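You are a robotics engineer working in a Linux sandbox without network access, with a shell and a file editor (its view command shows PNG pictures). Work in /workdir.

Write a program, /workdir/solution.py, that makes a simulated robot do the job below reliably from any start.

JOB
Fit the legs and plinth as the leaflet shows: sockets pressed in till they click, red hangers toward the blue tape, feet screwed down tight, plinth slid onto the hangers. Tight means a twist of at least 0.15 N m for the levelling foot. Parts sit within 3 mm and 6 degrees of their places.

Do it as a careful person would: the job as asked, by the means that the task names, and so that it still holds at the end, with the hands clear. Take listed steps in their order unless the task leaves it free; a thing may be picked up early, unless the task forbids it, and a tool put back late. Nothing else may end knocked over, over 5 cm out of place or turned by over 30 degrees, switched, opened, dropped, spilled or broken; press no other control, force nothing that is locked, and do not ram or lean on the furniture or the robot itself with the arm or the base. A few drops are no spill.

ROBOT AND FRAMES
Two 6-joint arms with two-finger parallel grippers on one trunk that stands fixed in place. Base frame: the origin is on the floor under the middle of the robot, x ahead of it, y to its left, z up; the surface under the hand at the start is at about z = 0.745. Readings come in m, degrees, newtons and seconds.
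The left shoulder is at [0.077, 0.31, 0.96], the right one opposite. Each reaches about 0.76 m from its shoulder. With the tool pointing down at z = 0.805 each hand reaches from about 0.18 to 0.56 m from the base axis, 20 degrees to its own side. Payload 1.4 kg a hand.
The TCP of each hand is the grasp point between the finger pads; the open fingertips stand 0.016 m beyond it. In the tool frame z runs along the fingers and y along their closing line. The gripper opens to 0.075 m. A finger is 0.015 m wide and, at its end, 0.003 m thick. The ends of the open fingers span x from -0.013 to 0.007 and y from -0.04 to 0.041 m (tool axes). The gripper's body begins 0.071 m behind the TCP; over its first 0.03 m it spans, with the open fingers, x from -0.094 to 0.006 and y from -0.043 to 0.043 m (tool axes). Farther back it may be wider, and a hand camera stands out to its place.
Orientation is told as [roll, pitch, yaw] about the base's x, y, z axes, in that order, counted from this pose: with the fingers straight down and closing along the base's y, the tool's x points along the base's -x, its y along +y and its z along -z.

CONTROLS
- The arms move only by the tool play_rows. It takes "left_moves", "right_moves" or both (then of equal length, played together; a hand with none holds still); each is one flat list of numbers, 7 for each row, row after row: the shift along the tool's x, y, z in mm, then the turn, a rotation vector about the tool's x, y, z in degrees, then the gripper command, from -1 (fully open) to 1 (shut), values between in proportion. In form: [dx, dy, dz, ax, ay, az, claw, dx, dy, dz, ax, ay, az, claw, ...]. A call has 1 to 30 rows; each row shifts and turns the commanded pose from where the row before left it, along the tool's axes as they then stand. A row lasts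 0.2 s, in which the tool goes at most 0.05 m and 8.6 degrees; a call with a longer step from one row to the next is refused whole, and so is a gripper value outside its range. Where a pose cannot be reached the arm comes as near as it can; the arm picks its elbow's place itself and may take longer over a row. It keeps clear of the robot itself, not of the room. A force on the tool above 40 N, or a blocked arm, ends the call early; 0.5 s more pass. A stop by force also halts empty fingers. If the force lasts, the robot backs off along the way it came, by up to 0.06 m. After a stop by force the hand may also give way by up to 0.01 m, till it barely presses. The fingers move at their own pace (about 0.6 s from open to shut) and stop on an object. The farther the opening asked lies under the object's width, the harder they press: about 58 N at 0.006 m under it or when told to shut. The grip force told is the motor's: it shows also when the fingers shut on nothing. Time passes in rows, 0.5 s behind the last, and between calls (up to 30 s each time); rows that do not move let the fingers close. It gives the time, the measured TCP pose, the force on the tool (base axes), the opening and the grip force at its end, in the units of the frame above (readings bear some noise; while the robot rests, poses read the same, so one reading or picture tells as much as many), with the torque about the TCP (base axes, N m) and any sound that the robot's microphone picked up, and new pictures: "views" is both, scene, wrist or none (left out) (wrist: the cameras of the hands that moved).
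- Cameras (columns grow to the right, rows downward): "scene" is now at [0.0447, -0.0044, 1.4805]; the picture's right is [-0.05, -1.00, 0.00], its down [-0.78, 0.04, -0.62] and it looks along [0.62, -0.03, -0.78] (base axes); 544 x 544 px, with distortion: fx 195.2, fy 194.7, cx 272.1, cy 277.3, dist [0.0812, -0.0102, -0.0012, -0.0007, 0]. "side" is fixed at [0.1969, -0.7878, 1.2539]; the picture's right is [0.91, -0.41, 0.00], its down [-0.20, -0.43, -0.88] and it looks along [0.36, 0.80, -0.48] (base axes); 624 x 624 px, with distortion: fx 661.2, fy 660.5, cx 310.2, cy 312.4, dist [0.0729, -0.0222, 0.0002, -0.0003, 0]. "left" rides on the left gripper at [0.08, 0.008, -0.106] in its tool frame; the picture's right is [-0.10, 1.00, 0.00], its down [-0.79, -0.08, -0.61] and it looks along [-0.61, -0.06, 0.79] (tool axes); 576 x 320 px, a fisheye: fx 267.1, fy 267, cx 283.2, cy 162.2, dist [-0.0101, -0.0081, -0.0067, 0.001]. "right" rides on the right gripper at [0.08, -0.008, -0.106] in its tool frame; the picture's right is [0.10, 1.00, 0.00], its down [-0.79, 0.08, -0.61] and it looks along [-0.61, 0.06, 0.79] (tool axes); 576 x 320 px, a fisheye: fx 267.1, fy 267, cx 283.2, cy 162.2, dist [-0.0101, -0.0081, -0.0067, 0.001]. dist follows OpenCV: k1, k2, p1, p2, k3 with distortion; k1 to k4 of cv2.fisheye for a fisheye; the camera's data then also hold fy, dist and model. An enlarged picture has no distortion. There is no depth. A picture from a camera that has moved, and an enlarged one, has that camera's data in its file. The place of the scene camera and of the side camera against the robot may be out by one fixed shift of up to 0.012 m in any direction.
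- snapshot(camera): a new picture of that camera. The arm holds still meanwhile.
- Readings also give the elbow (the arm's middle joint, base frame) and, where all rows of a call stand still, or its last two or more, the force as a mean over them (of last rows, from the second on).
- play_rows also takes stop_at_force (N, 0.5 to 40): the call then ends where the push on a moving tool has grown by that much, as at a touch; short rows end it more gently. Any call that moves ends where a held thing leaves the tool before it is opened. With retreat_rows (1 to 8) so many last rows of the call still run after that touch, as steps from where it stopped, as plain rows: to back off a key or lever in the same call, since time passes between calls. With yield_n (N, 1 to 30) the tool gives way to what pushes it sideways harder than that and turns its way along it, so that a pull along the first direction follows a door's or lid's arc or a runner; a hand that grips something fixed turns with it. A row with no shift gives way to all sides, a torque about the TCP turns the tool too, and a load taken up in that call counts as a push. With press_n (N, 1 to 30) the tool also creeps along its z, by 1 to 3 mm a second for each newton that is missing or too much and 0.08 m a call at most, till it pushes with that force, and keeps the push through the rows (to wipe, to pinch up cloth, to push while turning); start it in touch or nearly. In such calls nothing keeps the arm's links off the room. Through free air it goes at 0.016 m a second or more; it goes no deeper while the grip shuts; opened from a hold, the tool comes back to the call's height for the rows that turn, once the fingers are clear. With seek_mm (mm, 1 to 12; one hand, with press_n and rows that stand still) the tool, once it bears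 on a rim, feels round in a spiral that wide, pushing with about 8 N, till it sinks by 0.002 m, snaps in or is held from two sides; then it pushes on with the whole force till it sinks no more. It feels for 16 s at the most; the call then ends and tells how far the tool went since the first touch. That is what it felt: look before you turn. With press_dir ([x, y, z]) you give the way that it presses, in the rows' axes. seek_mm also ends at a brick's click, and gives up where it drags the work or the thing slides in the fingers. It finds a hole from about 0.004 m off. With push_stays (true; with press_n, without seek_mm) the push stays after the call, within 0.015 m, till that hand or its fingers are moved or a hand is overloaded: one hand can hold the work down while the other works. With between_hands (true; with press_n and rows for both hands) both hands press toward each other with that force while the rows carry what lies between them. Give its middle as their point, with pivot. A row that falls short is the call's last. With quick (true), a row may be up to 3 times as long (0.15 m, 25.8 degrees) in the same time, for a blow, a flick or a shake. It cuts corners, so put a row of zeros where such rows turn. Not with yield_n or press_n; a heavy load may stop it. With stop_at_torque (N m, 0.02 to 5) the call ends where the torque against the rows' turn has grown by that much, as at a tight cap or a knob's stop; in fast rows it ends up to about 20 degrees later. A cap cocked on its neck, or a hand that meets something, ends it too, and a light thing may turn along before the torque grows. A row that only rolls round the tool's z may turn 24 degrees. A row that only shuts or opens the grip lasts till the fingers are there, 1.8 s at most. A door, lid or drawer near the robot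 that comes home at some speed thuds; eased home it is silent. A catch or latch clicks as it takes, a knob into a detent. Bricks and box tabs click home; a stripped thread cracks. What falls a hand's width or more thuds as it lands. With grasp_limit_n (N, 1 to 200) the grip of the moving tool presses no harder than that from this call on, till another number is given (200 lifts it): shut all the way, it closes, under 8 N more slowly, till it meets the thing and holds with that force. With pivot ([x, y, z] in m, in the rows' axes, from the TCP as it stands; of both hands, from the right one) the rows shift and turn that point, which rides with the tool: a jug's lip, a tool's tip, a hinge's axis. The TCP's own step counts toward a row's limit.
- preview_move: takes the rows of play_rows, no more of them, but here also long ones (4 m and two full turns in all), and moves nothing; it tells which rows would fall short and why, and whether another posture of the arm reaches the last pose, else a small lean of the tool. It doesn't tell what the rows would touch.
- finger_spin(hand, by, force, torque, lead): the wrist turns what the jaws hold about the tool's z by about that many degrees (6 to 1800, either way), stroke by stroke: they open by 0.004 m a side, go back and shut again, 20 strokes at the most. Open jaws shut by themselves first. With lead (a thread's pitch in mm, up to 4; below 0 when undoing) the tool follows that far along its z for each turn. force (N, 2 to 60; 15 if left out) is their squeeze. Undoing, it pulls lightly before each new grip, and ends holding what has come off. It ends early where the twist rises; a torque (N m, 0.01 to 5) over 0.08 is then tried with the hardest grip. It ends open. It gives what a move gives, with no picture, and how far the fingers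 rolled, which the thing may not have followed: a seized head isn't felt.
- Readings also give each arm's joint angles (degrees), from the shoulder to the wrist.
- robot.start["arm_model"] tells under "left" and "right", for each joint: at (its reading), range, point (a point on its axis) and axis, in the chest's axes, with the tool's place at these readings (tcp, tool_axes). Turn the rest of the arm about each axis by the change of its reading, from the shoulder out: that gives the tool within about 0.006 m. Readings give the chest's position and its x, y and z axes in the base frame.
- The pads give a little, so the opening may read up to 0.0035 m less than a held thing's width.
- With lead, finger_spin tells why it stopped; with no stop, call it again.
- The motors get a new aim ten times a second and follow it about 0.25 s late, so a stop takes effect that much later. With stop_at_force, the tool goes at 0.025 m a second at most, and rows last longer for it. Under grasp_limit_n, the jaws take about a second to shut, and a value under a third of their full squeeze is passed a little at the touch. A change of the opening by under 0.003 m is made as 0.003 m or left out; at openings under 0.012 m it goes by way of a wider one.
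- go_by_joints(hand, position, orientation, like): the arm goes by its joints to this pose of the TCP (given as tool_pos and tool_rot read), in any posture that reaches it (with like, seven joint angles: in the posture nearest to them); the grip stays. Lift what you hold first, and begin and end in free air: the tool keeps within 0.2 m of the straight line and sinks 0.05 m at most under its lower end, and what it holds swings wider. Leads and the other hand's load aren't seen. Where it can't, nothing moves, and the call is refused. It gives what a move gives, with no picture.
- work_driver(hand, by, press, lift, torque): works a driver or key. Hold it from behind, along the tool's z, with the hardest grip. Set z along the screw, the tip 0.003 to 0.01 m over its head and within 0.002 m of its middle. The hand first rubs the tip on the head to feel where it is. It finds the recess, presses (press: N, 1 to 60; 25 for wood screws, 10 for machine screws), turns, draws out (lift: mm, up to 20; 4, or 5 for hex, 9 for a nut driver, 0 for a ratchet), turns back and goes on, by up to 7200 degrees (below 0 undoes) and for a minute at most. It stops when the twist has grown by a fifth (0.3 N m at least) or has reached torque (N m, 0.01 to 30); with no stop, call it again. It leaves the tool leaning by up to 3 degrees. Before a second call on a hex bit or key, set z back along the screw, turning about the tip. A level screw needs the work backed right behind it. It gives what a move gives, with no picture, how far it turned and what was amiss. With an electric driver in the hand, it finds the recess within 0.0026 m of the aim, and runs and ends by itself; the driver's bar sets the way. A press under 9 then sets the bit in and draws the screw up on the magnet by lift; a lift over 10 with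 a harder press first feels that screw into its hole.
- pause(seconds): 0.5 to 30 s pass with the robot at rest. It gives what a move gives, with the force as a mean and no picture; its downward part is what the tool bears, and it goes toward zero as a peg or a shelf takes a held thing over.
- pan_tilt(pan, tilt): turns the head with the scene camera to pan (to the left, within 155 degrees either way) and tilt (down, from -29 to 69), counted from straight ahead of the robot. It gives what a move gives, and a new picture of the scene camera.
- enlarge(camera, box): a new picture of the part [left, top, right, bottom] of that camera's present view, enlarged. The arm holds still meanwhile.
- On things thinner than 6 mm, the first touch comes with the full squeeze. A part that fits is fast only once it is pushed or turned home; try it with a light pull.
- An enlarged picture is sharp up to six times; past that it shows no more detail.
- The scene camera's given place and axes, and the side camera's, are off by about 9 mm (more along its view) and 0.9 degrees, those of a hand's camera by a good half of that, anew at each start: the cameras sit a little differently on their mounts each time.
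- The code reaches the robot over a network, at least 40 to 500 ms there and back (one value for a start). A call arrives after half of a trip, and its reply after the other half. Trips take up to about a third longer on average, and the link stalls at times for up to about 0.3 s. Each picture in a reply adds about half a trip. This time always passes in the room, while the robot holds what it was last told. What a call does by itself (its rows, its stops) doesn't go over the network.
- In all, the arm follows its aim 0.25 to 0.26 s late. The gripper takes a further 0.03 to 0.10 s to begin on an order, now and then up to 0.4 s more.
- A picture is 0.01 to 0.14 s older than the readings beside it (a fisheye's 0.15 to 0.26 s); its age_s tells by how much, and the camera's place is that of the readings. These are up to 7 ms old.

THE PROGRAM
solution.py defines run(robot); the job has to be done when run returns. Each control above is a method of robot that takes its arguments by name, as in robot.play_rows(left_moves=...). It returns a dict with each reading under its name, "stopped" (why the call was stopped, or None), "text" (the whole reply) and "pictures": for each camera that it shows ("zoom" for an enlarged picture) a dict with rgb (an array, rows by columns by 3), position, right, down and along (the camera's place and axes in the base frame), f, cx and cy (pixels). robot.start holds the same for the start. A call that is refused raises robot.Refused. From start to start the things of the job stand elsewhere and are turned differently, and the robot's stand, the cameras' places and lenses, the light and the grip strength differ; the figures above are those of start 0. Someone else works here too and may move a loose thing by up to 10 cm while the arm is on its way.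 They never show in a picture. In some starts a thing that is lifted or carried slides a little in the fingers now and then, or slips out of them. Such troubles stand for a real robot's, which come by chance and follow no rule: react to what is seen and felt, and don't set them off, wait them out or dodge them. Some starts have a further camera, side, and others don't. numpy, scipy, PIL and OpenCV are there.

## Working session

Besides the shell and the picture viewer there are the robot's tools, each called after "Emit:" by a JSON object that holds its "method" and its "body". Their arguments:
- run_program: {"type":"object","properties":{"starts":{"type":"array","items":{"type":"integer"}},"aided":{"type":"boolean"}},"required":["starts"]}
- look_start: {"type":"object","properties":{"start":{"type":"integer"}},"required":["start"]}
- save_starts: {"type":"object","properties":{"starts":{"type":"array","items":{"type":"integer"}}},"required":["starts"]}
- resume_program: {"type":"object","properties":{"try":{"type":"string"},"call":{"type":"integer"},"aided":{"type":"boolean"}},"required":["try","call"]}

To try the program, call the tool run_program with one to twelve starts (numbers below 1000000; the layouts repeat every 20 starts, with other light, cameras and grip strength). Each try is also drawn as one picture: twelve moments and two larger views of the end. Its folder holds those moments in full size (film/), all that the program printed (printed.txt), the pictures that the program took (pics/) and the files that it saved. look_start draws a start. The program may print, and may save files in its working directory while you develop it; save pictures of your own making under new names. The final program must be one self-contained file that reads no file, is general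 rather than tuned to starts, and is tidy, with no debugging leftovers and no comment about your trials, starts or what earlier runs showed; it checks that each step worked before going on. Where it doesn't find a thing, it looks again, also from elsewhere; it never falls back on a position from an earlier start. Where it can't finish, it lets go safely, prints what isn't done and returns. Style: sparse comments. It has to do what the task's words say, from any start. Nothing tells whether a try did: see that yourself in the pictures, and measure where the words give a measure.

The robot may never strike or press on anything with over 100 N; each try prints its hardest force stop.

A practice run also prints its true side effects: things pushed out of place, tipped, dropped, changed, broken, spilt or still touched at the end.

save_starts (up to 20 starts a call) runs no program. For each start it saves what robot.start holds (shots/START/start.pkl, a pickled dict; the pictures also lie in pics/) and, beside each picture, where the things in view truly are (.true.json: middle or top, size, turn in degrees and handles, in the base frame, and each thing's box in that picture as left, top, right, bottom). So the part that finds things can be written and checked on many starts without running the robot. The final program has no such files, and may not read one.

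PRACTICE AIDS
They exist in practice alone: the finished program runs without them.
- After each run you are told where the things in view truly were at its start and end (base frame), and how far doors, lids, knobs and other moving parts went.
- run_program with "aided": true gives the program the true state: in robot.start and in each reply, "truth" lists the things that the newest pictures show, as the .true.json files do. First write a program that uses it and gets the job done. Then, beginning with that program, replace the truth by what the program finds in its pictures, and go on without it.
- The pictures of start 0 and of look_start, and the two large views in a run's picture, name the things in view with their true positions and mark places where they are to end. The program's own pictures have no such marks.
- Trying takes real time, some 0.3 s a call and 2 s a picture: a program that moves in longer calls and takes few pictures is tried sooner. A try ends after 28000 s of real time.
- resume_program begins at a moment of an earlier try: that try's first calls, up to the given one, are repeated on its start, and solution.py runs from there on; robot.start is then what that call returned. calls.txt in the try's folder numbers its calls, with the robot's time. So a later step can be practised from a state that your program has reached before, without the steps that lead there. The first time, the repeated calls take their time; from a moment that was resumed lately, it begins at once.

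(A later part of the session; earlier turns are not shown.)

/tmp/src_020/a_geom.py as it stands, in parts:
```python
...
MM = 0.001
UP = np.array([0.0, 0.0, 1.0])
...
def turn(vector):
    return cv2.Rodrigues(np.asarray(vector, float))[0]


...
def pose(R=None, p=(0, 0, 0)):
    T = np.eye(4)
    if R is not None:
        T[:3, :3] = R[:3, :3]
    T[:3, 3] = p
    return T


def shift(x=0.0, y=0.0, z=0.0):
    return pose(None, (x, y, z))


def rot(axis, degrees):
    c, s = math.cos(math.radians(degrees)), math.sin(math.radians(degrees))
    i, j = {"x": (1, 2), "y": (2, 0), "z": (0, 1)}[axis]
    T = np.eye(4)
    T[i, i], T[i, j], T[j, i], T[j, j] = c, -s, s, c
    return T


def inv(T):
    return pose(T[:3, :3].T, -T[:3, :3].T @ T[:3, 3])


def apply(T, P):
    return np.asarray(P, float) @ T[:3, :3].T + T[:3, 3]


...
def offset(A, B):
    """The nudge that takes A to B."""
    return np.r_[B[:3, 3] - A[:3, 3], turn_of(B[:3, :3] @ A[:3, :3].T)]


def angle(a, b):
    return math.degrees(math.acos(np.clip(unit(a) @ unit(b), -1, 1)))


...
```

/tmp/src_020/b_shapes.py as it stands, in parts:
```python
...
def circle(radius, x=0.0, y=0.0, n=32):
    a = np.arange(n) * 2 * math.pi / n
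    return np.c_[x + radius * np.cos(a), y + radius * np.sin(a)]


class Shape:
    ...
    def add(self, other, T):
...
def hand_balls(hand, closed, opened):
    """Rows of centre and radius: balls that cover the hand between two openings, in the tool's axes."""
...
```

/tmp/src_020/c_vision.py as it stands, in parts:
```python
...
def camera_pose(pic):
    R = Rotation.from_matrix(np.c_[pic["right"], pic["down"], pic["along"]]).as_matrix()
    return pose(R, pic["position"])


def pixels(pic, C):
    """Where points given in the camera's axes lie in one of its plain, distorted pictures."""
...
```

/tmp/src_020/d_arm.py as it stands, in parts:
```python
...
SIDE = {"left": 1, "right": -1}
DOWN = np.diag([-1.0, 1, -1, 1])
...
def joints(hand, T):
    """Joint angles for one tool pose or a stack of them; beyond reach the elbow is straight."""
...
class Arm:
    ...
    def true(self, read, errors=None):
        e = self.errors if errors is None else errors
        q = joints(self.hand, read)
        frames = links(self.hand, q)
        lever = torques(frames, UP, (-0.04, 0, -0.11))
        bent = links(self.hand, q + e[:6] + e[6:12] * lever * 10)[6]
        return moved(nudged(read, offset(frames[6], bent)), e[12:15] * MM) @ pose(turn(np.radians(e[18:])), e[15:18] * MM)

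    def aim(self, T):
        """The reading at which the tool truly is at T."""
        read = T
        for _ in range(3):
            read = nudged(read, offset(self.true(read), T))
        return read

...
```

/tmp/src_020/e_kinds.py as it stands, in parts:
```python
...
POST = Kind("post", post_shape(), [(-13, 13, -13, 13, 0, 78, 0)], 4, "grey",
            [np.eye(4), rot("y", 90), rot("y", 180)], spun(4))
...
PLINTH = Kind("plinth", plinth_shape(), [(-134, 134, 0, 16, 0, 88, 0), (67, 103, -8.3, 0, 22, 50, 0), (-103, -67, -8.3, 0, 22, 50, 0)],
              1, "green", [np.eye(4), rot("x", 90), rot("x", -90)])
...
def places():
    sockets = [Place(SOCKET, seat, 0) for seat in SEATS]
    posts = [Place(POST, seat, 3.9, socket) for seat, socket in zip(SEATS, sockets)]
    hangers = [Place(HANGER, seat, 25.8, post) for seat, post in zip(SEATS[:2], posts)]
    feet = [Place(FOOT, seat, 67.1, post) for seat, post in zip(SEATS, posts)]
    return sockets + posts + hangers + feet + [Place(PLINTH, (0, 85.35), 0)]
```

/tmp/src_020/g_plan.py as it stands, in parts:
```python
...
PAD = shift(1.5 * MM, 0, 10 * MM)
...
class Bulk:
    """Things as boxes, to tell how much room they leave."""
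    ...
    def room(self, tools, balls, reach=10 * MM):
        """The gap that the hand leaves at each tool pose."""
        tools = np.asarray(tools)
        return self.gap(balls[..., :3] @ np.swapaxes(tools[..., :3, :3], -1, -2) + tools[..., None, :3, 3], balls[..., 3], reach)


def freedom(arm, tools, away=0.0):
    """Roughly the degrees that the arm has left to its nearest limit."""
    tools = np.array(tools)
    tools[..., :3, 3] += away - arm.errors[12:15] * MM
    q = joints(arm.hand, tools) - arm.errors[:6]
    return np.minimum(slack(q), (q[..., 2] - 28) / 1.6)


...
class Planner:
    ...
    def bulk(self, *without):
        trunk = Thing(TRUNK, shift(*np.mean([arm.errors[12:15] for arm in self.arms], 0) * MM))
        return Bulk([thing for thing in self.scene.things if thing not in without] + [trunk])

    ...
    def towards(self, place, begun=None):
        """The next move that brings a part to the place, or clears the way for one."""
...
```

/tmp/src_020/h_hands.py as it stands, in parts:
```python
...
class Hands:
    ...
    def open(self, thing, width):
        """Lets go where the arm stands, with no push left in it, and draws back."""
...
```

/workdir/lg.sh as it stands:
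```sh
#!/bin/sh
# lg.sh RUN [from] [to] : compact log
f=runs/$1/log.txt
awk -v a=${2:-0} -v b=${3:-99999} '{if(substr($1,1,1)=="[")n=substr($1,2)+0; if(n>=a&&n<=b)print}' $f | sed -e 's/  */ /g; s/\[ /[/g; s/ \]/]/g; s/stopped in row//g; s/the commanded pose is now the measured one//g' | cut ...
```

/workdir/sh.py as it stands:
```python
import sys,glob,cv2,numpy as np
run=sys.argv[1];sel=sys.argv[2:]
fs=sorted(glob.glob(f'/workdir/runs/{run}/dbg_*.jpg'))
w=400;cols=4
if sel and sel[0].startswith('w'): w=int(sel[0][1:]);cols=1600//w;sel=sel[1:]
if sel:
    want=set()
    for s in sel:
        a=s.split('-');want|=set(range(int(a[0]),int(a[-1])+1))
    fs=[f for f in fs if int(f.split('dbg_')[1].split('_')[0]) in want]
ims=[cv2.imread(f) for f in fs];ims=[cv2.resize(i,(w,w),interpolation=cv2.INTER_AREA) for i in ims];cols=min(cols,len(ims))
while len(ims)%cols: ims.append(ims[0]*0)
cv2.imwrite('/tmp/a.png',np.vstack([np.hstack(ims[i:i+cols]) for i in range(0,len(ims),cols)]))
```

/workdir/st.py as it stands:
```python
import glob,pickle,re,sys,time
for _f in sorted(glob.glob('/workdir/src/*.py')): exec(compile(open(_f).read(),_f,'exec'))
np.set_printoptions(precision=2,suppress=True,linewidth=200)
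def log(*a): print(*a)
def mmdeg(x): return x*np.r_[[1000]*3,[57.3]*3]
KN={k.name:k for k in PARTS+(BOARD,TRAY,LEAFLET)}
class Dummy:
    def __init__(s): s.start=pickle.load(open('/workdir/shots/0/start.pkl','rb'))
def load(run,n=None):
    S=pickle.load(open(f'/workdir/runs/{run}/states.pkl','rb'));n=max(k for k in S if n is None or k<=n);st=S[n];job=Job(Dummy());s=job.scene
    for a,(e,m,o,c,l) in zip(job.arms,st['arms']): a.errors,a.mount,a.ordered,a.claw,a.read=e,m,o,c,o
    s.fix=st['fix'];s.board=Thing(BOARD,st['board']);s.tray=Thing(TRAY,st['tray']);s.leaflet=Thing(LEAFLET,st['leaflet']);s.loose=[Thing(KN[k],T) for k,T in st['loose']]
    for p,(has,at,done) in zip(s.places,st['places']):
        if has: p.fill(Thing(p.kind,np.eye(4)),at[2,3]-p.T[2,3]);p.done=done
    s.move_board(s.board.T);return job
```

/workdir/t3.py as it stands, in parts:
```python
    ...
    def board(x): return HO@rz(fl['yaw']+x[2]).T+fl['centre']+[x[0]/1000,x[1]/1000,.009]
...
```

View /tmp/a.png

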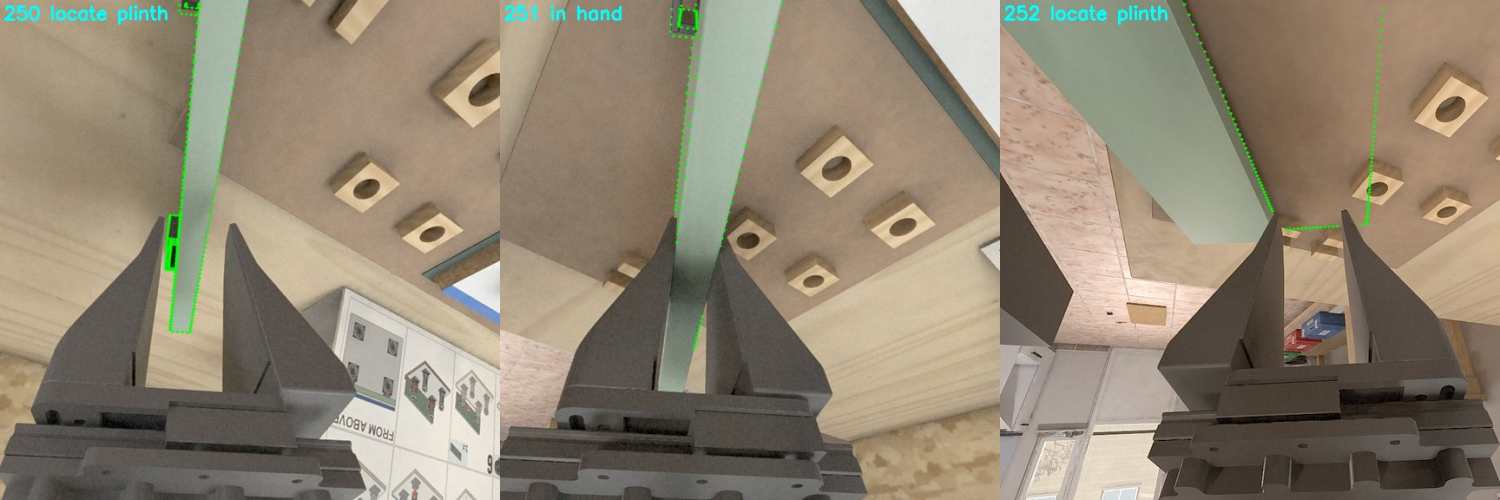

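```bash
cd /workdir && ls runs/020_start127/film/ && grep -n "^113[0-9]\|^112[5-9]" runs/020_start127/calls.txt | cut -c1-150; python3 - <<'E'
exec(open('st.py').read())
job=load('020_start127',1132);s=job.scene
t=[t for t in s.loose if t.kind is PLINTH][0]
print(t.T, 'tilt',angle(t.T[:3,2],UP))
print('in tray',apply(inv(s.tray.T),apply(t.T,[[-.134,0,0],[.134,0,0],[.134,.016,0],[-.134,.016,0]])))
print([a.errors for a in job.arms])
m=job.plan.towards(s.places[14]);print(m.arm.hand,(m.G@PAD)[:3,3],m.G[:3,2])
E
python3 sh.py 020_start127 w1000 253
```

```text
00_0s.png
01_82s.png
02_145s.png
03_295s.png
04_566s.png
05_782s.png
06_1085s.png
07_1336s.png
08_1823s.png
09_2186s.png
10_2239s.png
11_2310s.png
1125:1125 2084.0 s enlarge
1126:1126 2085.7 s play_rows
1127:1127 2086.9 s play_rows
1128:1128 2088.1 s play_rows
1129:1129 2090.6 s play_rows
1130:1130 2091.6 s play_rows
1131:1131 2093.2 s play_rows
1132:1132 2094.8 s play_rows
1133:1133 2099.0 s play_rows
1134:1134 2101.8 s play_rows
1135:1135 2104.6 s play_rows
1136:1136 2109.0 s play_rows
1137:1137 2109.3 s enlarge
1138:1138 2113.3 s play_rows
1139:1139 2114.7 s play_rows
[[ 0.5   0.87 -0.    0.32]
 [-0.87  0.5   0.   -0.13]
 [ 0.    0.    1.    0.75]
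 [ 0.    0.    0.    1.  ]] tilt 0.22400546610389097
in tray [[-0.14 -0.13 -0.  ]
 [-0.   -0.36  0.  ]
 [ 0.01 -0.35  0.  ]
 [-0.12 -0.12 -0.  ]]
[array([  0.68,  -0.21,  -0.04,  -2.74,  -1.02,   0.43,  -0.  ,   0.04,  -0.  ,  -0.29,  -0.01,  -0.  , -20.02,   2.14,   0.67,  -0.61,   0.07,  -0.05,  -0.25,   0.1 ,  -0.  ]), array([  0.35,   0.03,   0.05,  -1.78,  -0.52,   3.58,  -0.  ,  -0.01,  -0.04,  -0.37,  -0.01,   0.  , -12.41,   0.44,  -0.43,  -0.58,  -0.01,   0.24,   0.05,  -0.11,   0.06])]
left [0.   0.01 0.07] [ 0.38  0.   -0.92]
```

View /tmp/a.png

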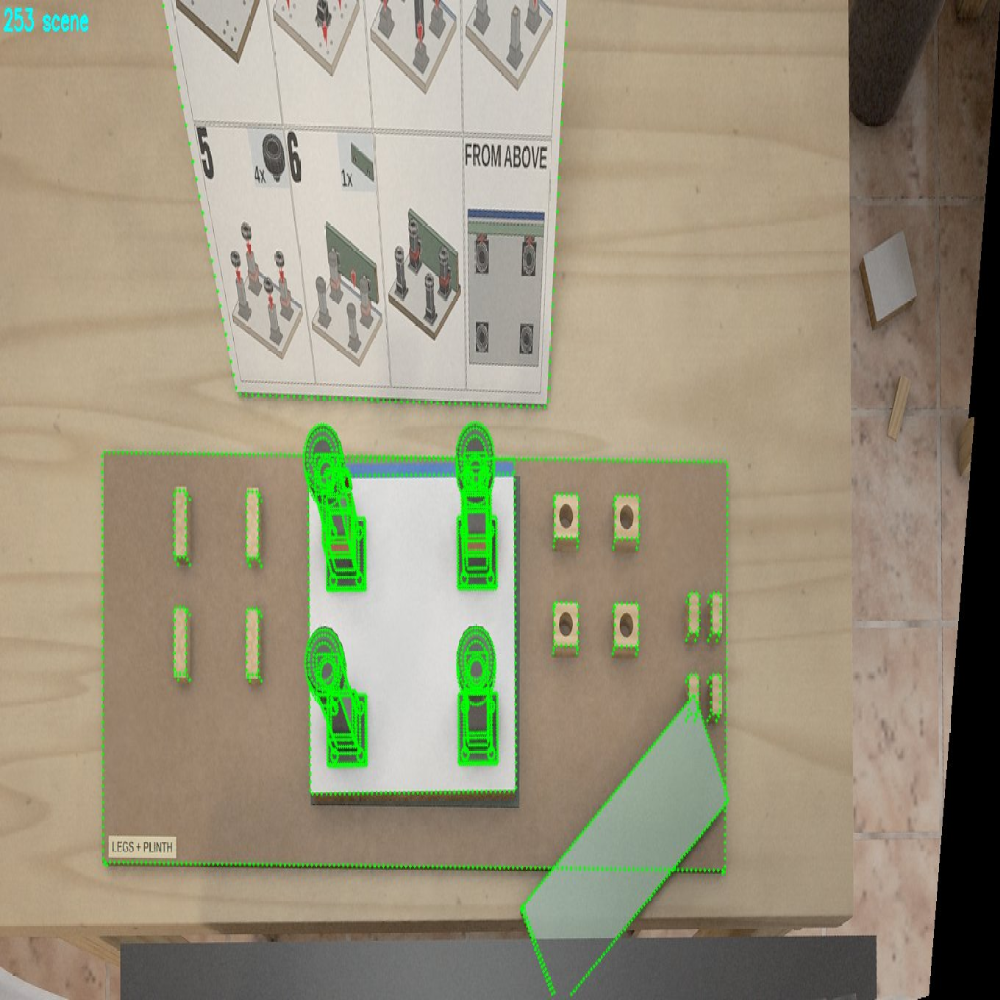

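```bash
cd /workdir && cat > path.py <<'E'
exec(open('st.py').read())
def ordered_paths(run):
    rec=pickle.load(open(f'runs/{run}/rec.pkl','rb'));cmd={};out={}
    def rd(r,h): return pose(Rotation.from_euler('xyz',r[h+'_tool_rot'],degrees=True).as_matrix(),r[h+'_tool_pos'])@DOWN
    for h in SIDE: cmd[h]=rd(rec[0],h)
    for i,r in enumerate(rec):
        if r['call']=='play_rows':
            h=[k for k in r['args'] if k.endswith('_moves')][0][:-6];P=[cmd[h]]
            for row in np.reshape(r['args'][h+'_moves'],(-1,7)): P.append(P[-1]@pose(turn(np.radians(row[3:6])),row[:3]*MM))
            cmd[h]=P[-1];out[i]=(h,P,rd(r,h),r[h+'_width'])
        if r['call']=='go_by_joints': cmd[r['args']['hand']]=rd(rec[i-1],r['args']['hand'])
    return out
E
python3 - <<'E'
exec(open('path.py').read())
job=load('020_start127',1132);s=job.scene;O=ordered_paths('020_start127')
t=[t for t in s.loose if t.kind is PLINTH][0];b=Bulk([t],0)
for i in (1131,1132,1133,1135,1136):
    h,P,rd,w=O[i];arm=job.arms[h=='right'];balls=hand_balls(h,w,w)
    T=np.array([arm.true(p) for p in P]);print(i,h,np.round(b.room(T,balls,.1)*1000),'end read',np.round(b.room(arm.true(rd),balls,.1)*1000),mmdeg(offset(P[-1],rd)))
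    if i in(1132,1133,1136): print(np.round([apply(inv(t.T),apply(x,[0,0,.016]))*1000 for x in T]).T)
E
```

```text
1131 right [8. 8. 8. 8.] end read 7.0 [-0.5  -1.   -0.6  -0.11 -0.19  0.21]
1132 right [ 8.  8.  7.  7. 16.] end read 14.0 [-0.56 -0.76 -2.12  0.05 -0.08  0.11]
[[  2.   2.   3.   3.   3.]
 [  8.   7.   7.   7.   7.]
 [ 66.  72.  79.  85. 104.]]
1133 right [ 16.  14.  21.  29.  38.  46.  57.  67.  78.  90. 100. 100. 100. 100. 100. 100. 100. 100.] end read 100.0 [ 1.42 -0.88  0.53 -0.52 -0.18  0.32]
[[   3.    3.   16.   28.   40.   52.   63.   74.   85.   95.  105.  114.  123.  131.  139.  146.  152.  152.]
 [   7.    6.   -1.   -8.  -16.  -24.  -33.  -43.  -53.  -63.  -74.  -85.  -97. -109. -120. -132. -144. -144.]
 [ 104.  101.  110.  118.  127.  135.  143.  150.  158.  165.  172.  179.  186.  192.  198.  204.  210.  210.]]
1135 left [100. 100. 100. 100. 100. 100. 100. 100. 100. 100. 100.] end read 100.0 [ 0.8   0.6   1.2  -0.15  0.28 -0.11]
1136 left [100. 100. 100. 100. 100. 100. 100. 100. 100. 100. 100. 100.  97.  78.  57.  38.  23.  16.  16.] end read 17.0 [-0.92  1.07  1.34 -0.01  0.15  0.04]
[[-427. -427. -397. -363. -327. -287. -246. -204. -163. -123. -104.  -85.  -68.  -51.  -36.  -21.   -9.    4.    4.]
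 [ 182.  183.  199.  210.  217.  218.  214.  203.  186.  162.  147.  132.  114.   96.   75.   55.   31.    8.    8.]
 [ 213.  214.  214.  212.  209.  204.  197.  189.  179.  167.  160.  154.  146.  139.  131.  123.  114.  105.  105.]]
```

```bash
cd /workdir && python3 - <<'E'
exec(open('st.py').read())
a=load('020_start127',1132).scene;b=load('020_start127',1151).scene;c=load('020_start127',1163).scene
f=lambda s:[t for t in s.loose if t.kind is PLINTH][0]
print(a.board.T[:3,3]*1000,b.board.T[:3,3]*1000)
for s in(b,c): print(apply(inv(f(a).T)@f(s).T,[[-.134,0,0],[.134,0,0],[-.134,0,.088],[.134,0,.088]])*1000)
true=np.array([.246,-.165,.762])+b.board.T[:3,3]-[.412,.111,.774];print(apply(inv(f(a).T),true)*1000)
E
for r in runs/0{17,20}_start*; do [ -f $r/log.txt ] && grep -h "locate" $r/log.txt | sed -e 's/  */ /g; s/\[ /[/g' | awk -v r=$r '{x=$7;gsub(/\[/,"",x); if (x*x+$8*$8>225) print r,$0}' | cut -c6-130; done
```

```text
[406.09 113.77 774.  ] [406.48 115.23 774.  ]
[[-145.06  -52.24   12.11]
 [ 122.11  -31.15   11.71]
 [-138.19 -139.48    2.87]
 [ 128.98 -118.39    2.47]]
[[-144.3   -56.75   -7.98]
 [ 122.56  -36.47    6.16]
 [-137.63 -144.49   -7.93]
 [ 129.23 -124.21    6.21]]
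[-11.05 -87.38   8.27]
017_start103 [191 290] #42 locate socket 0.96/236 [9.1 12.5 -2.9 3.9 -6.4 -0.3]
017_start104 [54 116] #13 locate socket 1.00/231 [18.1 32. -2.1 0.9 -1.5 -0.6]
017_start115 [320 548] #76 locate post 0.89/173 [24.7 11.9 -79.7 161.8 -37.6 19.3]
020_start116 [897 1666] #202 locate foot 0.74/152 [22.1 10. 15.4 -91.1 -13.5 151. ]
020_start116 [899 1674] #203 locate foot 0.91/96 [-17.8 -10.9 -23.7 107. 12.5 -143.6]
020_start121 [396 831] #83 locate post 0.92/96 [24.3 -0.8 -3.8 -0.9 -1.1 9.5]
020_start121 [440 923] #92 locate post 0.97/110 [14.5 4.2 -12.9 -0.7 -4. -0.8]
020_start123 [403 802] #99 locate post 0.95/150 [-0.3 -77.6 1.5 -1.2 0.8 -179.8]
020_start127 [1137 2109] #252 locate plinth 0.57/104 [-34. -18.9 6.1 -107.6 -60. -127. ]
020_start128 [1087 2009] #246 locate foot 0.98/127 [15.6 -6.6 2.8 -8.3 14.8 -27.8]
```

```bash
cd /workdir && for r in 105 114; do ls runs/020_start$r | grep -v dbg_ | tr '\n' ' '; tail -4 runs/020_start$r/log.txt | sed -e 's/  */ /g; s/\[ /[/g' | cut -c1-170; cat runs/020_start$r/printed.txt 2>/dev/null | tail -3; ls -la --time-style=full-iso runs/020_start$r/log.txt; done; W=190 ./lg.sh 020_start123 478 505; W=150 ./lg.sh 020_start112 184 215 | grep -v still
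```

```text
log.txt pics printed.txt solution.py states.pkl [110 203] board effort 92.45 27.83
[110 203] MOVE left post 0.45 False [0.33 0.28 0.75] [0.35 0.4 0.75] 0.98 0.0
[112 212] #29 locate post 0.96/158 [-3.5 1.5 -1.6 -0.1 -0.7 1.8]
[117 218] take [0.63 -0.1 0.18 -0.15 0.04 0.06] width 25.4 26.0
-rw-r--r-- 1 agent agent 3772 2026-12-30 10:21:44.704956107 +0000 runs/020_start105/log.txt
log.txt pics printed.txt solution.py states.pkl [110 208] #29 locate foot 0.98/132 [-0.4 -3. 0. -0.1 -1.4 1.9]
[115 214] take [-0.11 -0.14 -0.4 0.25 -0.18 0.04] width 42.9 42.4
[118 222] #30 in hand 0.94/118 [0.9 -0.1 0.1 -0.2 -0.7 -0. ]
[121 227] put down [1.37 -0.3 -0.18 -0.19 -0.34 0.12]
-rw-r--r-- 1 agent agent 3933 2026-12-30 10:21:47.848956240 +0000 runs/020_start114/log.txt
[478 964] slid [-1.49 -0.1 -2.06 0.05 0.48 0.34]
[483 968] #117 floor 0.95 0.81/1516 [-0.1 -0.3 0.5 -0.3 -0.2 -0.2]
[483 968] #118 fitted hanger 0.90/137 [-0.5 -0.2 -0.9 -3.3 -0.7 1.]
[483 968] inspect hanger [-0.35 -0.14 -0.19] lean 3.38 felt 0.0 False
[483 968] STEP hanger 9
[483 968] board effort 1.64 0
[483 968] MOVE right hanger 124.72 False [0.24 -0.3 0.75] [0.28 -0.05 0.77] 24.1 30.0
[484 977] ! ["right hand out of reach, approached as far as the arm can: row 19 (row 19: the arm would meet the robot's body; short by 0.011 m and 0.0 degrees)"]
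[486 980] ! ["right hand out of reach, approached as far as the arm can: row 4 (row 4: the arm would meet the robot's body; short by 0.013 m and 0.0 degrees)"]
[488 983] ! ["right hand out of reach, approached as far as the arm can: row 4 (row 4: the arm would meet the robot's body; short by 0.014 m and 0.0 degrees)"]
[489 984] TROUBLE the arm cannot get there
[505 996] still hanger 0.93 113
[505 996] still post 0.91 155
[505 996] still post 0.93 152
[505 996] still post 0.94 157
[505 996] #119 SURVEY board [0.36 -0.02] -68.76 0.9 missing [0, 0, 0, 0, 0] []
[505 996] STEP hanger 9
[505 996] board effort 1.65 0
[505 996] MOVE right hanger 17.73 False [0.24 -0.3 0.75] [0.31 -0.47 0.74] 16.23 15.0
[189 303] #41 floor 1.00 1.00/168 [0.8 -0.6 0.2 -0.1 -0.2 -0.]
[189 303] #42 fitted socket 0.99/239 [0.6 0.1 -0.1 0.1 0.1 0.3]
[189 303] inspect socket [0.14 0.29 0.54] lean 0.15 felt 0.0 True
[189 303] STEP socket 1
[189 303] board effort 16.67 23.85
[189 303] MOVE left socket 0.57 True [0.45 0.34 0.77] [0.49 0.12 0.77] 8.84 7.5
[191 310] #43 locate socket 0.00/0 [0. 0. 0. 0. 0. 0.]
[191 310] TROUBLE the socket is not where it was
[205 322] #44 SURVEY board [0.42 0.05] -101.67 0.98 missing [0, 0, 0, 0, 0] []
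[205 322] STEP socket 1
[205 322] board effort 16.86 23.98
[205 322] MOVE left socket 0.49 True [0.41 0.39 0.76] [0.49 0.12 0.77] 6.13 7.5
[208 334] #45 locate socket 0.94/230 [-1.3 6.8 -1.9 0.4 -1.2 -0.5]
[212 339] take [0.48 0.36 -0.03 -0.01 -0.29 -0.09] width 33.3 34.5
```

```bash
cd /workdir && W=190 ./lg.sh 020_start121 385 445 | grep -v still; python3 sh.py 020_start121 w500 83 92
```

```text
[385 803] corner [0.42 -0.91 -0.] [1.1 1.09 0.22 19.19] lean 14.51 depth 19.44 [-3.11 -0.63 2.45 -0.43 0.64 -0.86]
[386 806] slid [-2.74 -0.13 1.08 -0.27 0.2 0.23]
[391 812] #81 floor 1.00 0.90/748 [-1.3 0.7 -0.4 0.1 -0.2 0.2]
[391 812] #82 fitted post 0.95/132 [-1. 0.2 1.5 0.2 -0.6 1.6]
[391 812] inspect post [-0.15 -0.22 -0.08] lean 0.64 felt 1.09 False
[391 812] STEP post 7
[391 812] board effort 28.54 33.11
[391 812] MOVE left post 30.69 False [0.55 0.15 0.83] [0.44 0.27 0.77] 51.33 37.5
[396 831] #83 locate post 0.92/96 [24.3 -0.8 -3.8 -0.9 -1.1 9.5]
[396 831] STEP post 7
[396 831] board effort 28.72 33.22
[396 831] MOVE left post 6.84 True [0.57 0.15 0.75] [0.42 0.11 0.78] 22.4 22.5
[399 842] #84 locate post 0.96/158 [0.8 2.2 2.5 -0.1 0.1 2.1]
[404 851] take [-0.74 0.25 -0.12 0.04 -0.15 0.04] width 25.2 26.0
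[408 855] #85 in hand 0.99/148 [0. 1.1 0. 0.3 0.2 0.]
[408 855] #86 floor 1.00 0.92/585 [-2.7 -3.3 -0.1 -0.5 0.3 -1.1]
[413 862] #87 in hand 0.99/148 [-0.2 0.2 -0.2 0. 0.2 0.3]
[413 862] #88 floor 0.91 0.91/674 [-0.6 0. -1.8 -0. 0. -0.2]
[413 862] poised [-0.81 -0.49 -1.79 0.03 0.07 -0.39]
[417 878] corner [-0.92 -0.4 0.] [1.94 0.61 0.75 2.26] lean 21.63 depth 19.73 [-1.36 2.94 2.17 1.69 1.05 0.18]
[418 880] slid [-1.71 0.66 0.52 0.22 0.49 0.21]
[423 885] #89 floor 1.00 0.89/543 [-0.7 0.3 0. -0.3 0.7 0.7]
[423 885] #90 fitted post 0.95/132 [-0.4 -0.3 0.7 0.1 -0.1 0.5]
[423 885] inspect post [-0.32 -0.15 -0.75] lean 0.1 felt 0.52 False
[423 885] STEP post 6
[423 885] board effort 25.6 32.01
[423 885] TROUBLE no post can be brought to its place
[437 902] #91 SURVEY board [0.46 0.] -110.5 0.89 missing [0, 0, 0, 0, 0] []
[437 902] STEP post 6
[437 902] board effort 28.5 33.09
[437 902] MOVE left post 147.28 False [0.69 0.3 0.77] [0.4 0.2 0.77] 49.08 52.5
[440 923] #92 locate post 0.97/110 [14.5 4.2 -12.9 -0.7 -4. -0.8]
[440 923] STEP post 6
[440 923] board effort 28.5 33.09
[440 923] TROUBLE no post can be brought to its place
```

View /tmp/a.png

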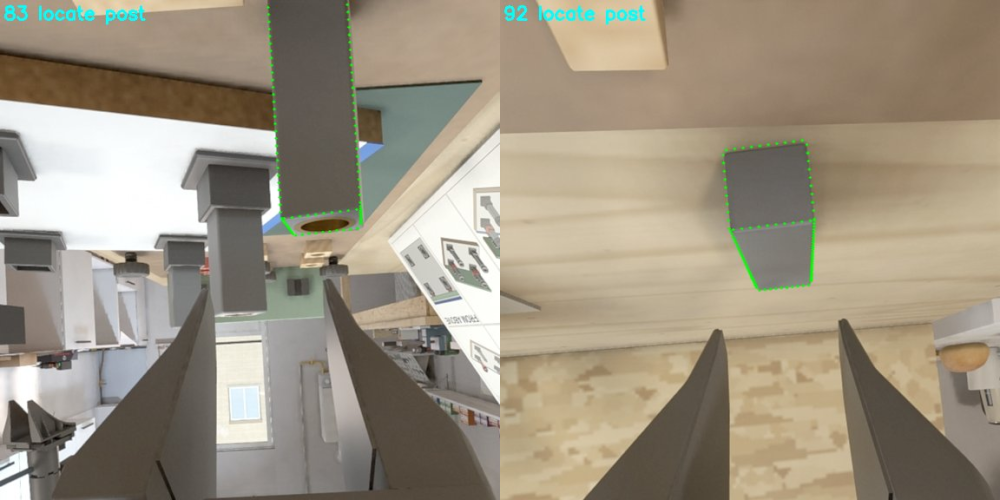

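```bash
cd /workdir; python3 - <<'E'
exec(open('st.py').read())
for n in (423,440,457):
    job=load('020_start121',n);s=job.scene;arm=job.arms[0]
    t=[t for t in s.loose if t.kind is POST][0];b=job.plan.bulk(t)
    print(n,t.T[:3,3],t.T[:3,2],arm.errors[:6],arm.errors[12:15])
    if n==440:
      T=max(t.T@POST.same,key=lambda F:F[2,0]);
      for pt in((4,0,8),(8,0,4),(10,0,1)):
        for tilt in np.arange(35,61,2.5):
            G=shift(*np.array(pt)*MM)@rot('y',90)@rot('y',-tilt)@DOWN@inv(PAD)
            for F in (T@G,T@G@rot('z',180)):
                if F[2,0]<0: print(pt,tilt,F[:3,3],'lean',round(angle(F[:3,2],-UP)),'free',freedom(arm,F).round(1),freedom(arm,F,UP*.03).round(1),'room',(b.room(F,hand_balls('left',.026,.039))*1000).round(1),joints('left',arm.aim(F)).round())
E
```

```text
423 [0.7  0.3  0.75] [ 0.99  0.16 -0.01] [-0.72  0.01  0.17  0.66  0.07  2.59] [-25.26   8.3   -0.12]
440 [0.7  0.3  0.76] [0.99 0.16 0.01] [-0.72  0.01  0.17  0.66  0.07  2.59] [-25.26   8.3   -0.12]
(4, 0, 8) 35.0 [0.71 0.3  0.77] lean 35 free -52.1 -52.1 room 7.4 [  1.  88.  14. 112.  -5. 170.]
(4, 0, 8) 37.5 [0.71 0.3  0.77] lean 37 free -52.3 -52.3 room 7.3 [  1.  88.  14. 114.  -5. 170.]
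(4, 0, 8) 40.0 [0.71 0.3  0.77] lean 40 free -52.6 -52.6 room 7.3 [  1.  88.  14. 116.  -6. 170.]
(4, 0, 8) 42.5 [0.71 0.3  0.77] lean 42 free -53.0 -53.0 room 7.3 [  1.  89.  14. 119.  -6. 171.]
(4, 0, 8) 45.0 [0.71 0.3  0.77] lean 45 free -53.3 -53.3 room 7.3 [  1.  89.  14. 121.  -6. 171.]
(4, 0, 8) 47.5 [0.71 0.3  0.77] lean 47 free -53.6 -53.6 room 7.3 [  1.  90.  14. 123.  -6. 171.]
(4, 0, 8) 50.0 [0.71 0.3  0.77] lean 50 free -53.9 -53.9 room 7.4 [  1.  90.  14. 125.  -6. 172.]
(4, 0, 8) 52.5 [0.71 0.3  0.77] lean 52 free -54.2 -54.2 room 0.8 [  1.  91.  14. 127.  -7. 172.]
(4, 0, 8) 55.0 [0.71 0.3  0.77] lean 55 free -54.5 -54.5 room -6.0 [  1.  91.  14. 129.  -7. 172.]
(4, 0, 8) 57.5 [0.71 0.3  0.77] lean 57 free -54.9 -54.9 room -12.7 [  1.  92.  14. 131.  -7. 173.]
(4, 0, 8) 60.0 [0.71 0.3  0.77] lean 60 free -55.2 -55.2 room -19.4 [  1.  92.  14. 133.  -7. 173.]
(8, 0, 4) 35.0 [0.71 0.3  0.77] lean 35 free -52.0 -52.0 room 10.0 [  1.  87.  14. 113.  -5. 170.]
(8, 0, 4) 37.5 [0.71 0.3  0.77] lean 37 free -52.3 -52.3 room 10.0 [  1.  88.  14. 115.  -5. 170.]
(8, 0, 4) 40.0 [0.71 0.3  0.77] lean 40 free -52.6 -52.6 room 10.0 [  1.  88.  14. 117.  -6. 170.]
(8, 0, 4) 42.5 [0.71 0.3  0.77] lean 42 free -52.9 -52.9 room 10.0 [  1.  88.  14. 119.  -6. 171.]
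(8, 0, 4) 45.0 [0.71 0.3  0.77] lean 45 free -53.2 -53.2 room 10.0 [  1.  89.  14. 121.  -6. 171.]
(8, 0, 4) 47.5 [0.71 0.3  0.77] lean 47 free -53.5 -53.5 room 10.0 [  1.  89.  14. 123.  -6. 171.]
(8, 0, 4) 50.0 [0.71 0.3  0.77] lean 50 free -53.9 -53.9 room 10.0 [  1.  90.  14. 125.  -6. 172.]
(8, 0, 4) 52.5 [0.71 0.3  0.77] lean 52 free -54.2 -54.2 room 4.7 [  1.  90.  14. 127.  -7. 172.]
(8, 0, 4) 55.0 [0.71 0.3  0.77] lean 55 free -54.5 -54.5 room -2.0 [  1.  91.  14. 129.  -7. 172.]
(8, 0, 4) 57.5 [0.71 0.3  0.77] lean 57 free -54.9 -54.9 room -8.7 [  1.  91.  14. 131.  -7. 173.]
(8, 0, 4) 60.0 [0.71 0.3  0.77] lean 60 free -55.2 -55.2 room -15.5 [  1.  92.  14. 133.  -7. 173.]
(10, 0, 1) 35.0 [0.7  0.3  0.78] lean 35 free -52.0 -52.0 room 10.0 [  1.  87.  14. 113.  -5. 170.]
(10, 0, 1) 37.5 [0.7  0.3  0.78] lean 37 free -52.3 -52.3 room 10.0 [  1.  87.  14. 115.  -5. 170.]
(10, 0, 1) 40.0 [0.71 0.3  0.78] lean 40 free -52.6 -52.6 room 10.0 [  1.  88.  14. 117.  -6. 170.]
(10, 0, 1) 42.5 [0.71 0.3  0.77] lean 42 free -52.9 -52.9 room 10.0 [  1.  88.  14. 119.  -6. 171.]
(10, 0, 1) 45.0 [0.71 0.3  0.77] lean 45 free -53.2 -53.2 room 10.0 [  1.  89.  14. 121.  -6. 171.]
(10, 0, 1) 47.5 [0.71 0.3  0.77] lean 47 free -53.5 -53.5 room 10.0 [  1.  89.  14. 123.  -6. 171.]
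(10, 0, 1) 50.0 [0.71 0.3  0.77] lean 50 free -53.8 -53.8 room 10.0 [  1.  90.  14. 125.  -7. 172.]
(10, 0, 1) 52.5 [0.71 0.3  0.77] lean 52 free -54.2 -54.2 room 6.7 [  1.  90.  14. 127.  -7. 172.]
(10, 0, 1) 55.0 [0.71 0.3  0.77] lean 55 free -54.5 -54.5 room -0.0 [  1.  91.  14. 129.  -7. 172.]
(10, 0, 1) 57.5 [0.71 0.3  0.77] lean 57 free -54.8 -54.8 room -6.8 [  1.  91.  14. 131.  -7. 173.]
(10, 0, 1) 60.0 [0.71 0.3  0.77] lean 60 free -55.2 -55.2 room -13.5 [  1.  92.  14. 133.  -7. 173.]
457 [0.7  0.3  0.75] [0.99 0.16 0.  ] [-0.72  0.01  0.17  0.66  0.07  2.59] [-25.26   8.3   -0.12]
```

```bash
cd /workdir && python3 - <<'E'
exec(open('st.py').read())
job=load('020_start121',440);s=job.scene;arm=job.arms[0]
t=[t for t in s.loose if t.kind is POST][0];b=job.plan.bulk(t)
T=min(t.T@POST.same,key=lambda F:F[2,0])
for pt in((-4,0,8),(-8,0,4)):
    for tilt in np.arange(35,56,2.5):
        G=shift(*np.array(pt)*MM)@rot('y',-90)@rot('y',-tilt)@DOWN@inv(PAD);F=T@G
        print(pt,tilt,(F[:3,3]*1000).round(),'lean',round(angle(F[:3,2],-UP)),'free',freedom(arm,F).round(1),freedom(arm,F,UP*.03).round(1),'room',(b.room(F,hand_balls('left',.026,.039))*1000).round(1),joints('left',arm.aim(F)).round())
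st=pickle.load(open('shots/0/start.pkl','rb'))
print([j['range'] for j in st['arm_model']['left']['joints']] if 'joints' in st['arm_model']['left'] else st['arm_model']['left'])
E
python3 - <<'E'
import pickle,glob,numpy as np
lo=[]
for f in glob.glob('/workdir/runs/*/rec.pkl'):
    try: rec=pickle.load(open(f,'rb'))
    except: continue
    for i,r in enumerate(rec):
        for h in('left','right'):
            if h+'_joint angles' in r: lo.append((r[h+'_joint angles'][3],f[14:28],i,r['text'][r['text'].find('out of reach'):][:150] if 'out of reach' in r['text'] else '',r[h+'_joint angles']))
lo.sort(key=lambda x:x[0])
seen=set()
for x in lo[:400]:
    if x[1] not in seen: seen.add(x[1]);print(x)
    if len(seen)>6:break
E
```

```text
(-4, 0, 8) 35.0 [703. 302. 770.] lean 35 free -10.4 -10.4 room 7.4 [ -1.  87.  14.  44.   6. -11.]
(-4, 0, 8) 37.5 [702. 302. 769.] lean 38 free -10.4 -10.4 room 7.3 [ -1.  87.  14.  41.   6. -11.]
(-4, 0, 8) 40.0 [702. 302. 769.] lean 40 free -10.4 -10.4 room 7.3 [ -1.  88.  14.  38.   7. -11.]
(-4, 0, 8) 42.5 [701. 302. 769.] lean 43 free -10.4 -10.4 room 6.2 [ -1.  88.  14.  35.   7. -11.]
(-4, 0, 8) 45.0 [701. 302. 769.] lean 45 free 3.5 2.3 room -0.4 [ -1.  79.  34.  21.   8. -10.]
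(-4, 0, 8) 47.5 [701. 302. 768.] lean 48 free 9.3 8.7 room -6.8 [ -1.  75.  43.  13.   8. -10.]
(-4, 0, 8) 50.0 [700. 301. 768.] lean 50 free 13.5 13.2 room -12.7 [ -2.  73.  50.   6.   9. -10.]
(-4, 0, 8) 52.5 [700. 301. 768.] lean 53 free 16.9 16.8 room -17.1 [ -2.  71.  55.   0.   9. -10.]
(-4, 0, 8) 55.0 [700. 301. 767.] lean 55 free 19.8 19.8 room -17.7 [-2. 70. 60. -6.  9. -9.]
(-8, 0, 4) 35.0 [699. 301. 773.] lean 35 free -10.4 -10.4 room 10.0 [ -1.  86.  14.  44.   6. -11.]
(-8, 0, 4) 37.5 [698. 301. 773.] lean 38 free -10.4 -10.4 room 10.0 [ -1.  87.  14.  41.   6. -11.]
(-8, 0, 4) 40.0 [698. 301. 773.] lean 40 free -10.4 -10.4 room 10.0 [ -1.  87.  14.  38.   7. -11.]
(-8, 0, 4) 42.5 [698. 301. 773.] lean 43 free -2.1 -6.3 room 9.2 [ -1.  82.  26.  29.   7. -11.]
(-8, 0, 4) 45.0 [697. 301. 773.] lean 45 free 6.3 5.1 room 2.6 [ -1.  76.  39.  19.   8. -11.]
(-8, 0, 4) 47.5 [697. 301. 772.] lean 48 free 11.3 10.6 room -4.0 [ -2.  73.  46.  12.   8. -10.]
(-8, 0, 4) 50.0 [696. 301. 772.] lean 50 free 15.2 14.8 room -10.3 [ -2.  71.  53.   5.   9. -10.]
(-8, 0, 4) 52.5 [696. 301. 772.] lean 53 free 18.4 18.2 room -16.2 [ -2.  69.  58.  -1.   9. -10.]
(-8, 0, 4) 55.0 [696. 301. 771.] lean 55 free 21.2 21.2 room -19.4 [-2. 68. 62. -6.  9. -9.]
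{'at': [-31.23, 5.25, 0.0, 99.98, 74.29, 90.76, -31.21], 'range': [[-148.0, 173.0], [-88.0, 118.0], [0.0, 0.0], [2.0, 175.0], [-88.0, 88.0], [2.0, 178.0], [-118.0, 118.0]], 'point': [[0.06, 0.3, -0.0409], [0.0771, 0.3103, 0.0], [0.0771, 0.3103, 0.0], [0.0978, 0.3229, 0.2629], [0.3134, 0.4536, 0.2564], [0.3477, 0.4744, 0.1827], [0.3139, 0.4545, 0.1471]], 'axis': [[0.0, 0.0, -1.0], [-0.5185, 0.8551, 0.0], [0.0, 0.0, 0.0], [-0.5185, 0.8551, 0.0], [-0.5185, 0.8551, 0.0], [0.8551, 0.5185, 0.0082], [-0.0002, -0.0156, 0.9999]], 'slides': [False, False, False, False, False, False, False], 'tcp': [0.2699, 0.4565, 0.0161], 'tool_axes': [[-1.0, -0.0004, -0.0002], [-0.0004, 0.9999, 0.0156], [0.0002, 0.0156, -0.9999]]}
(16.4, '017_start100/r', 1179, 'out of reach, approached as far as the arm can: row 1 (row 1: joint 4 at its end (1 is at the shoulder); short by 0.009 m and 0.0 degrees)\nright joint', [22.8, 61.7, 0.0, 16.4, 88.4, 64.8, -47.9])
(19.5, '017_start107/r', 423, '', [41.0, 64.6, 0.0, 19.5, 86.8, 109.8, 54.4])
(20.2, '012_start17/re', 189, 'out of reach, approached as far as the arm can: row 2 (row 2: joint 4 at its end (1 is at the shoulder); short by 0.005 m and 0.0 degrees)\nright joint', [60.0, 68.1, 0.0, 20.2, 86.3, 110.2, 86.4])
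(21.5, '012_start18/re', 164, 'out of reach, approached as far as the arm can: row 3 (row 3: joint 4 at its end (1 is at the shoulder); short by 0.005 m and 0.0 degrees)\nright joint', [51.2, 65.9, 0.0, 21.5, 89.1, 112.5, 76.1])
(22.3, '012_start10/re', 165, 'out of reach, approached as far as the arm can: row 3 (row 3: joint 4 at its end (1 is at the shoulder); short by 0.005 m and 0.0 degrees)\nright joint', [52.8, 66.3, 0.0, 22.3, 86.0, 112.9, 87.1])
(22.3, '016_start78/re', 212, 'out of reach, approached as far as the arm can: row 3 (row 3: joint 4 at its end (1 is at the shoulder); short by 0.007 m and 0.0 degrees)\nright joint', [26.2, 64.3, 0.0, 22.3, 89.1, 110.4, 70.2])
(23.0, '010_start18/re', 146, 'out of reach, approached as far as the arm can: row 5 (row 5: joint 4 at its end (1 is at the shoulder); short by 0.029 m and 2.0 degrees)\nright joint', [22.8, 55.4, 0.0, 23.0, 87.9, 88.9, -5.5])
```

```bash
cd /workdir && python3 - <<'E'
exec(open('st.py').read())
ims=[]
for n in range(20):
    st=pickle.load(open(f'shots/{n}/start.pkl','rb'))
    if 'side' not in st['pictures']: continue
    p=st['pictures']['side'];C=camera_pose(p)
    for h in SIDE:
        T=pose(Rotation.from_euler('xyz',st[h+'_tool_rot'],degrees=True).as_matrix(),st[h+'_tool_pos'])@DOWN
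        c=apply(inv(C),apply(T,[[.04,0,-.09]]));u=pixels(p,c)[0]
        if c[0,2]<.75 and 60<u[0]<560 and 60<u[1]<560:
            k=4;im=cv2.resize(p['rgb'][:,:,::-1],None,fx=k,fy=k,interpolation=cv2.INTER_CUBIC)
            im=(255*(im/255.)**.55).astype(np.uint8)
            for b in hand_balls(h,.075,.075)[-7:-2]:
                cc=apply(inv(C),apply(T,b[None,:3]));cv2.circle(im,tuple(int(x) for x in pixels(p,cc)[0]*k),int(b[3]*p['f']/cc[0,2]*k),(0,255,0),1)
            x,y=(u*k).astype(int);r=int(.1*p['f']/c[0,2]*k);im=cv2.copyMakeBorder(im,r,r,r,r,0)[y:y+2*r,x:x+2*r];ims.append(cv2.resize(im,(480,480)));print(n,h,c[0,2],angle(C[:3,2],T[:3,1]))
cv2.imwrite('/tmp/a.png',np.hstack(ims[:3]))
E
```

```text
0 right 0.5764145240470122 36.80649396064639
2 right 0.6533444359514663 34.15141463117556
8 right 0.5955966463902148 35.125260038457924
10 right 0.6707558162794688 34.37536615074146
11 left 0.7190936043058558 155.14410135798622
14 right 0.4961395038891766 40.388106878398204
15 left 0.7394632335814326 147.85931870117108
17 right 0.5912429196879827 40.42793298942682
18 left 0.7164978567819722 146.64353139013616
```

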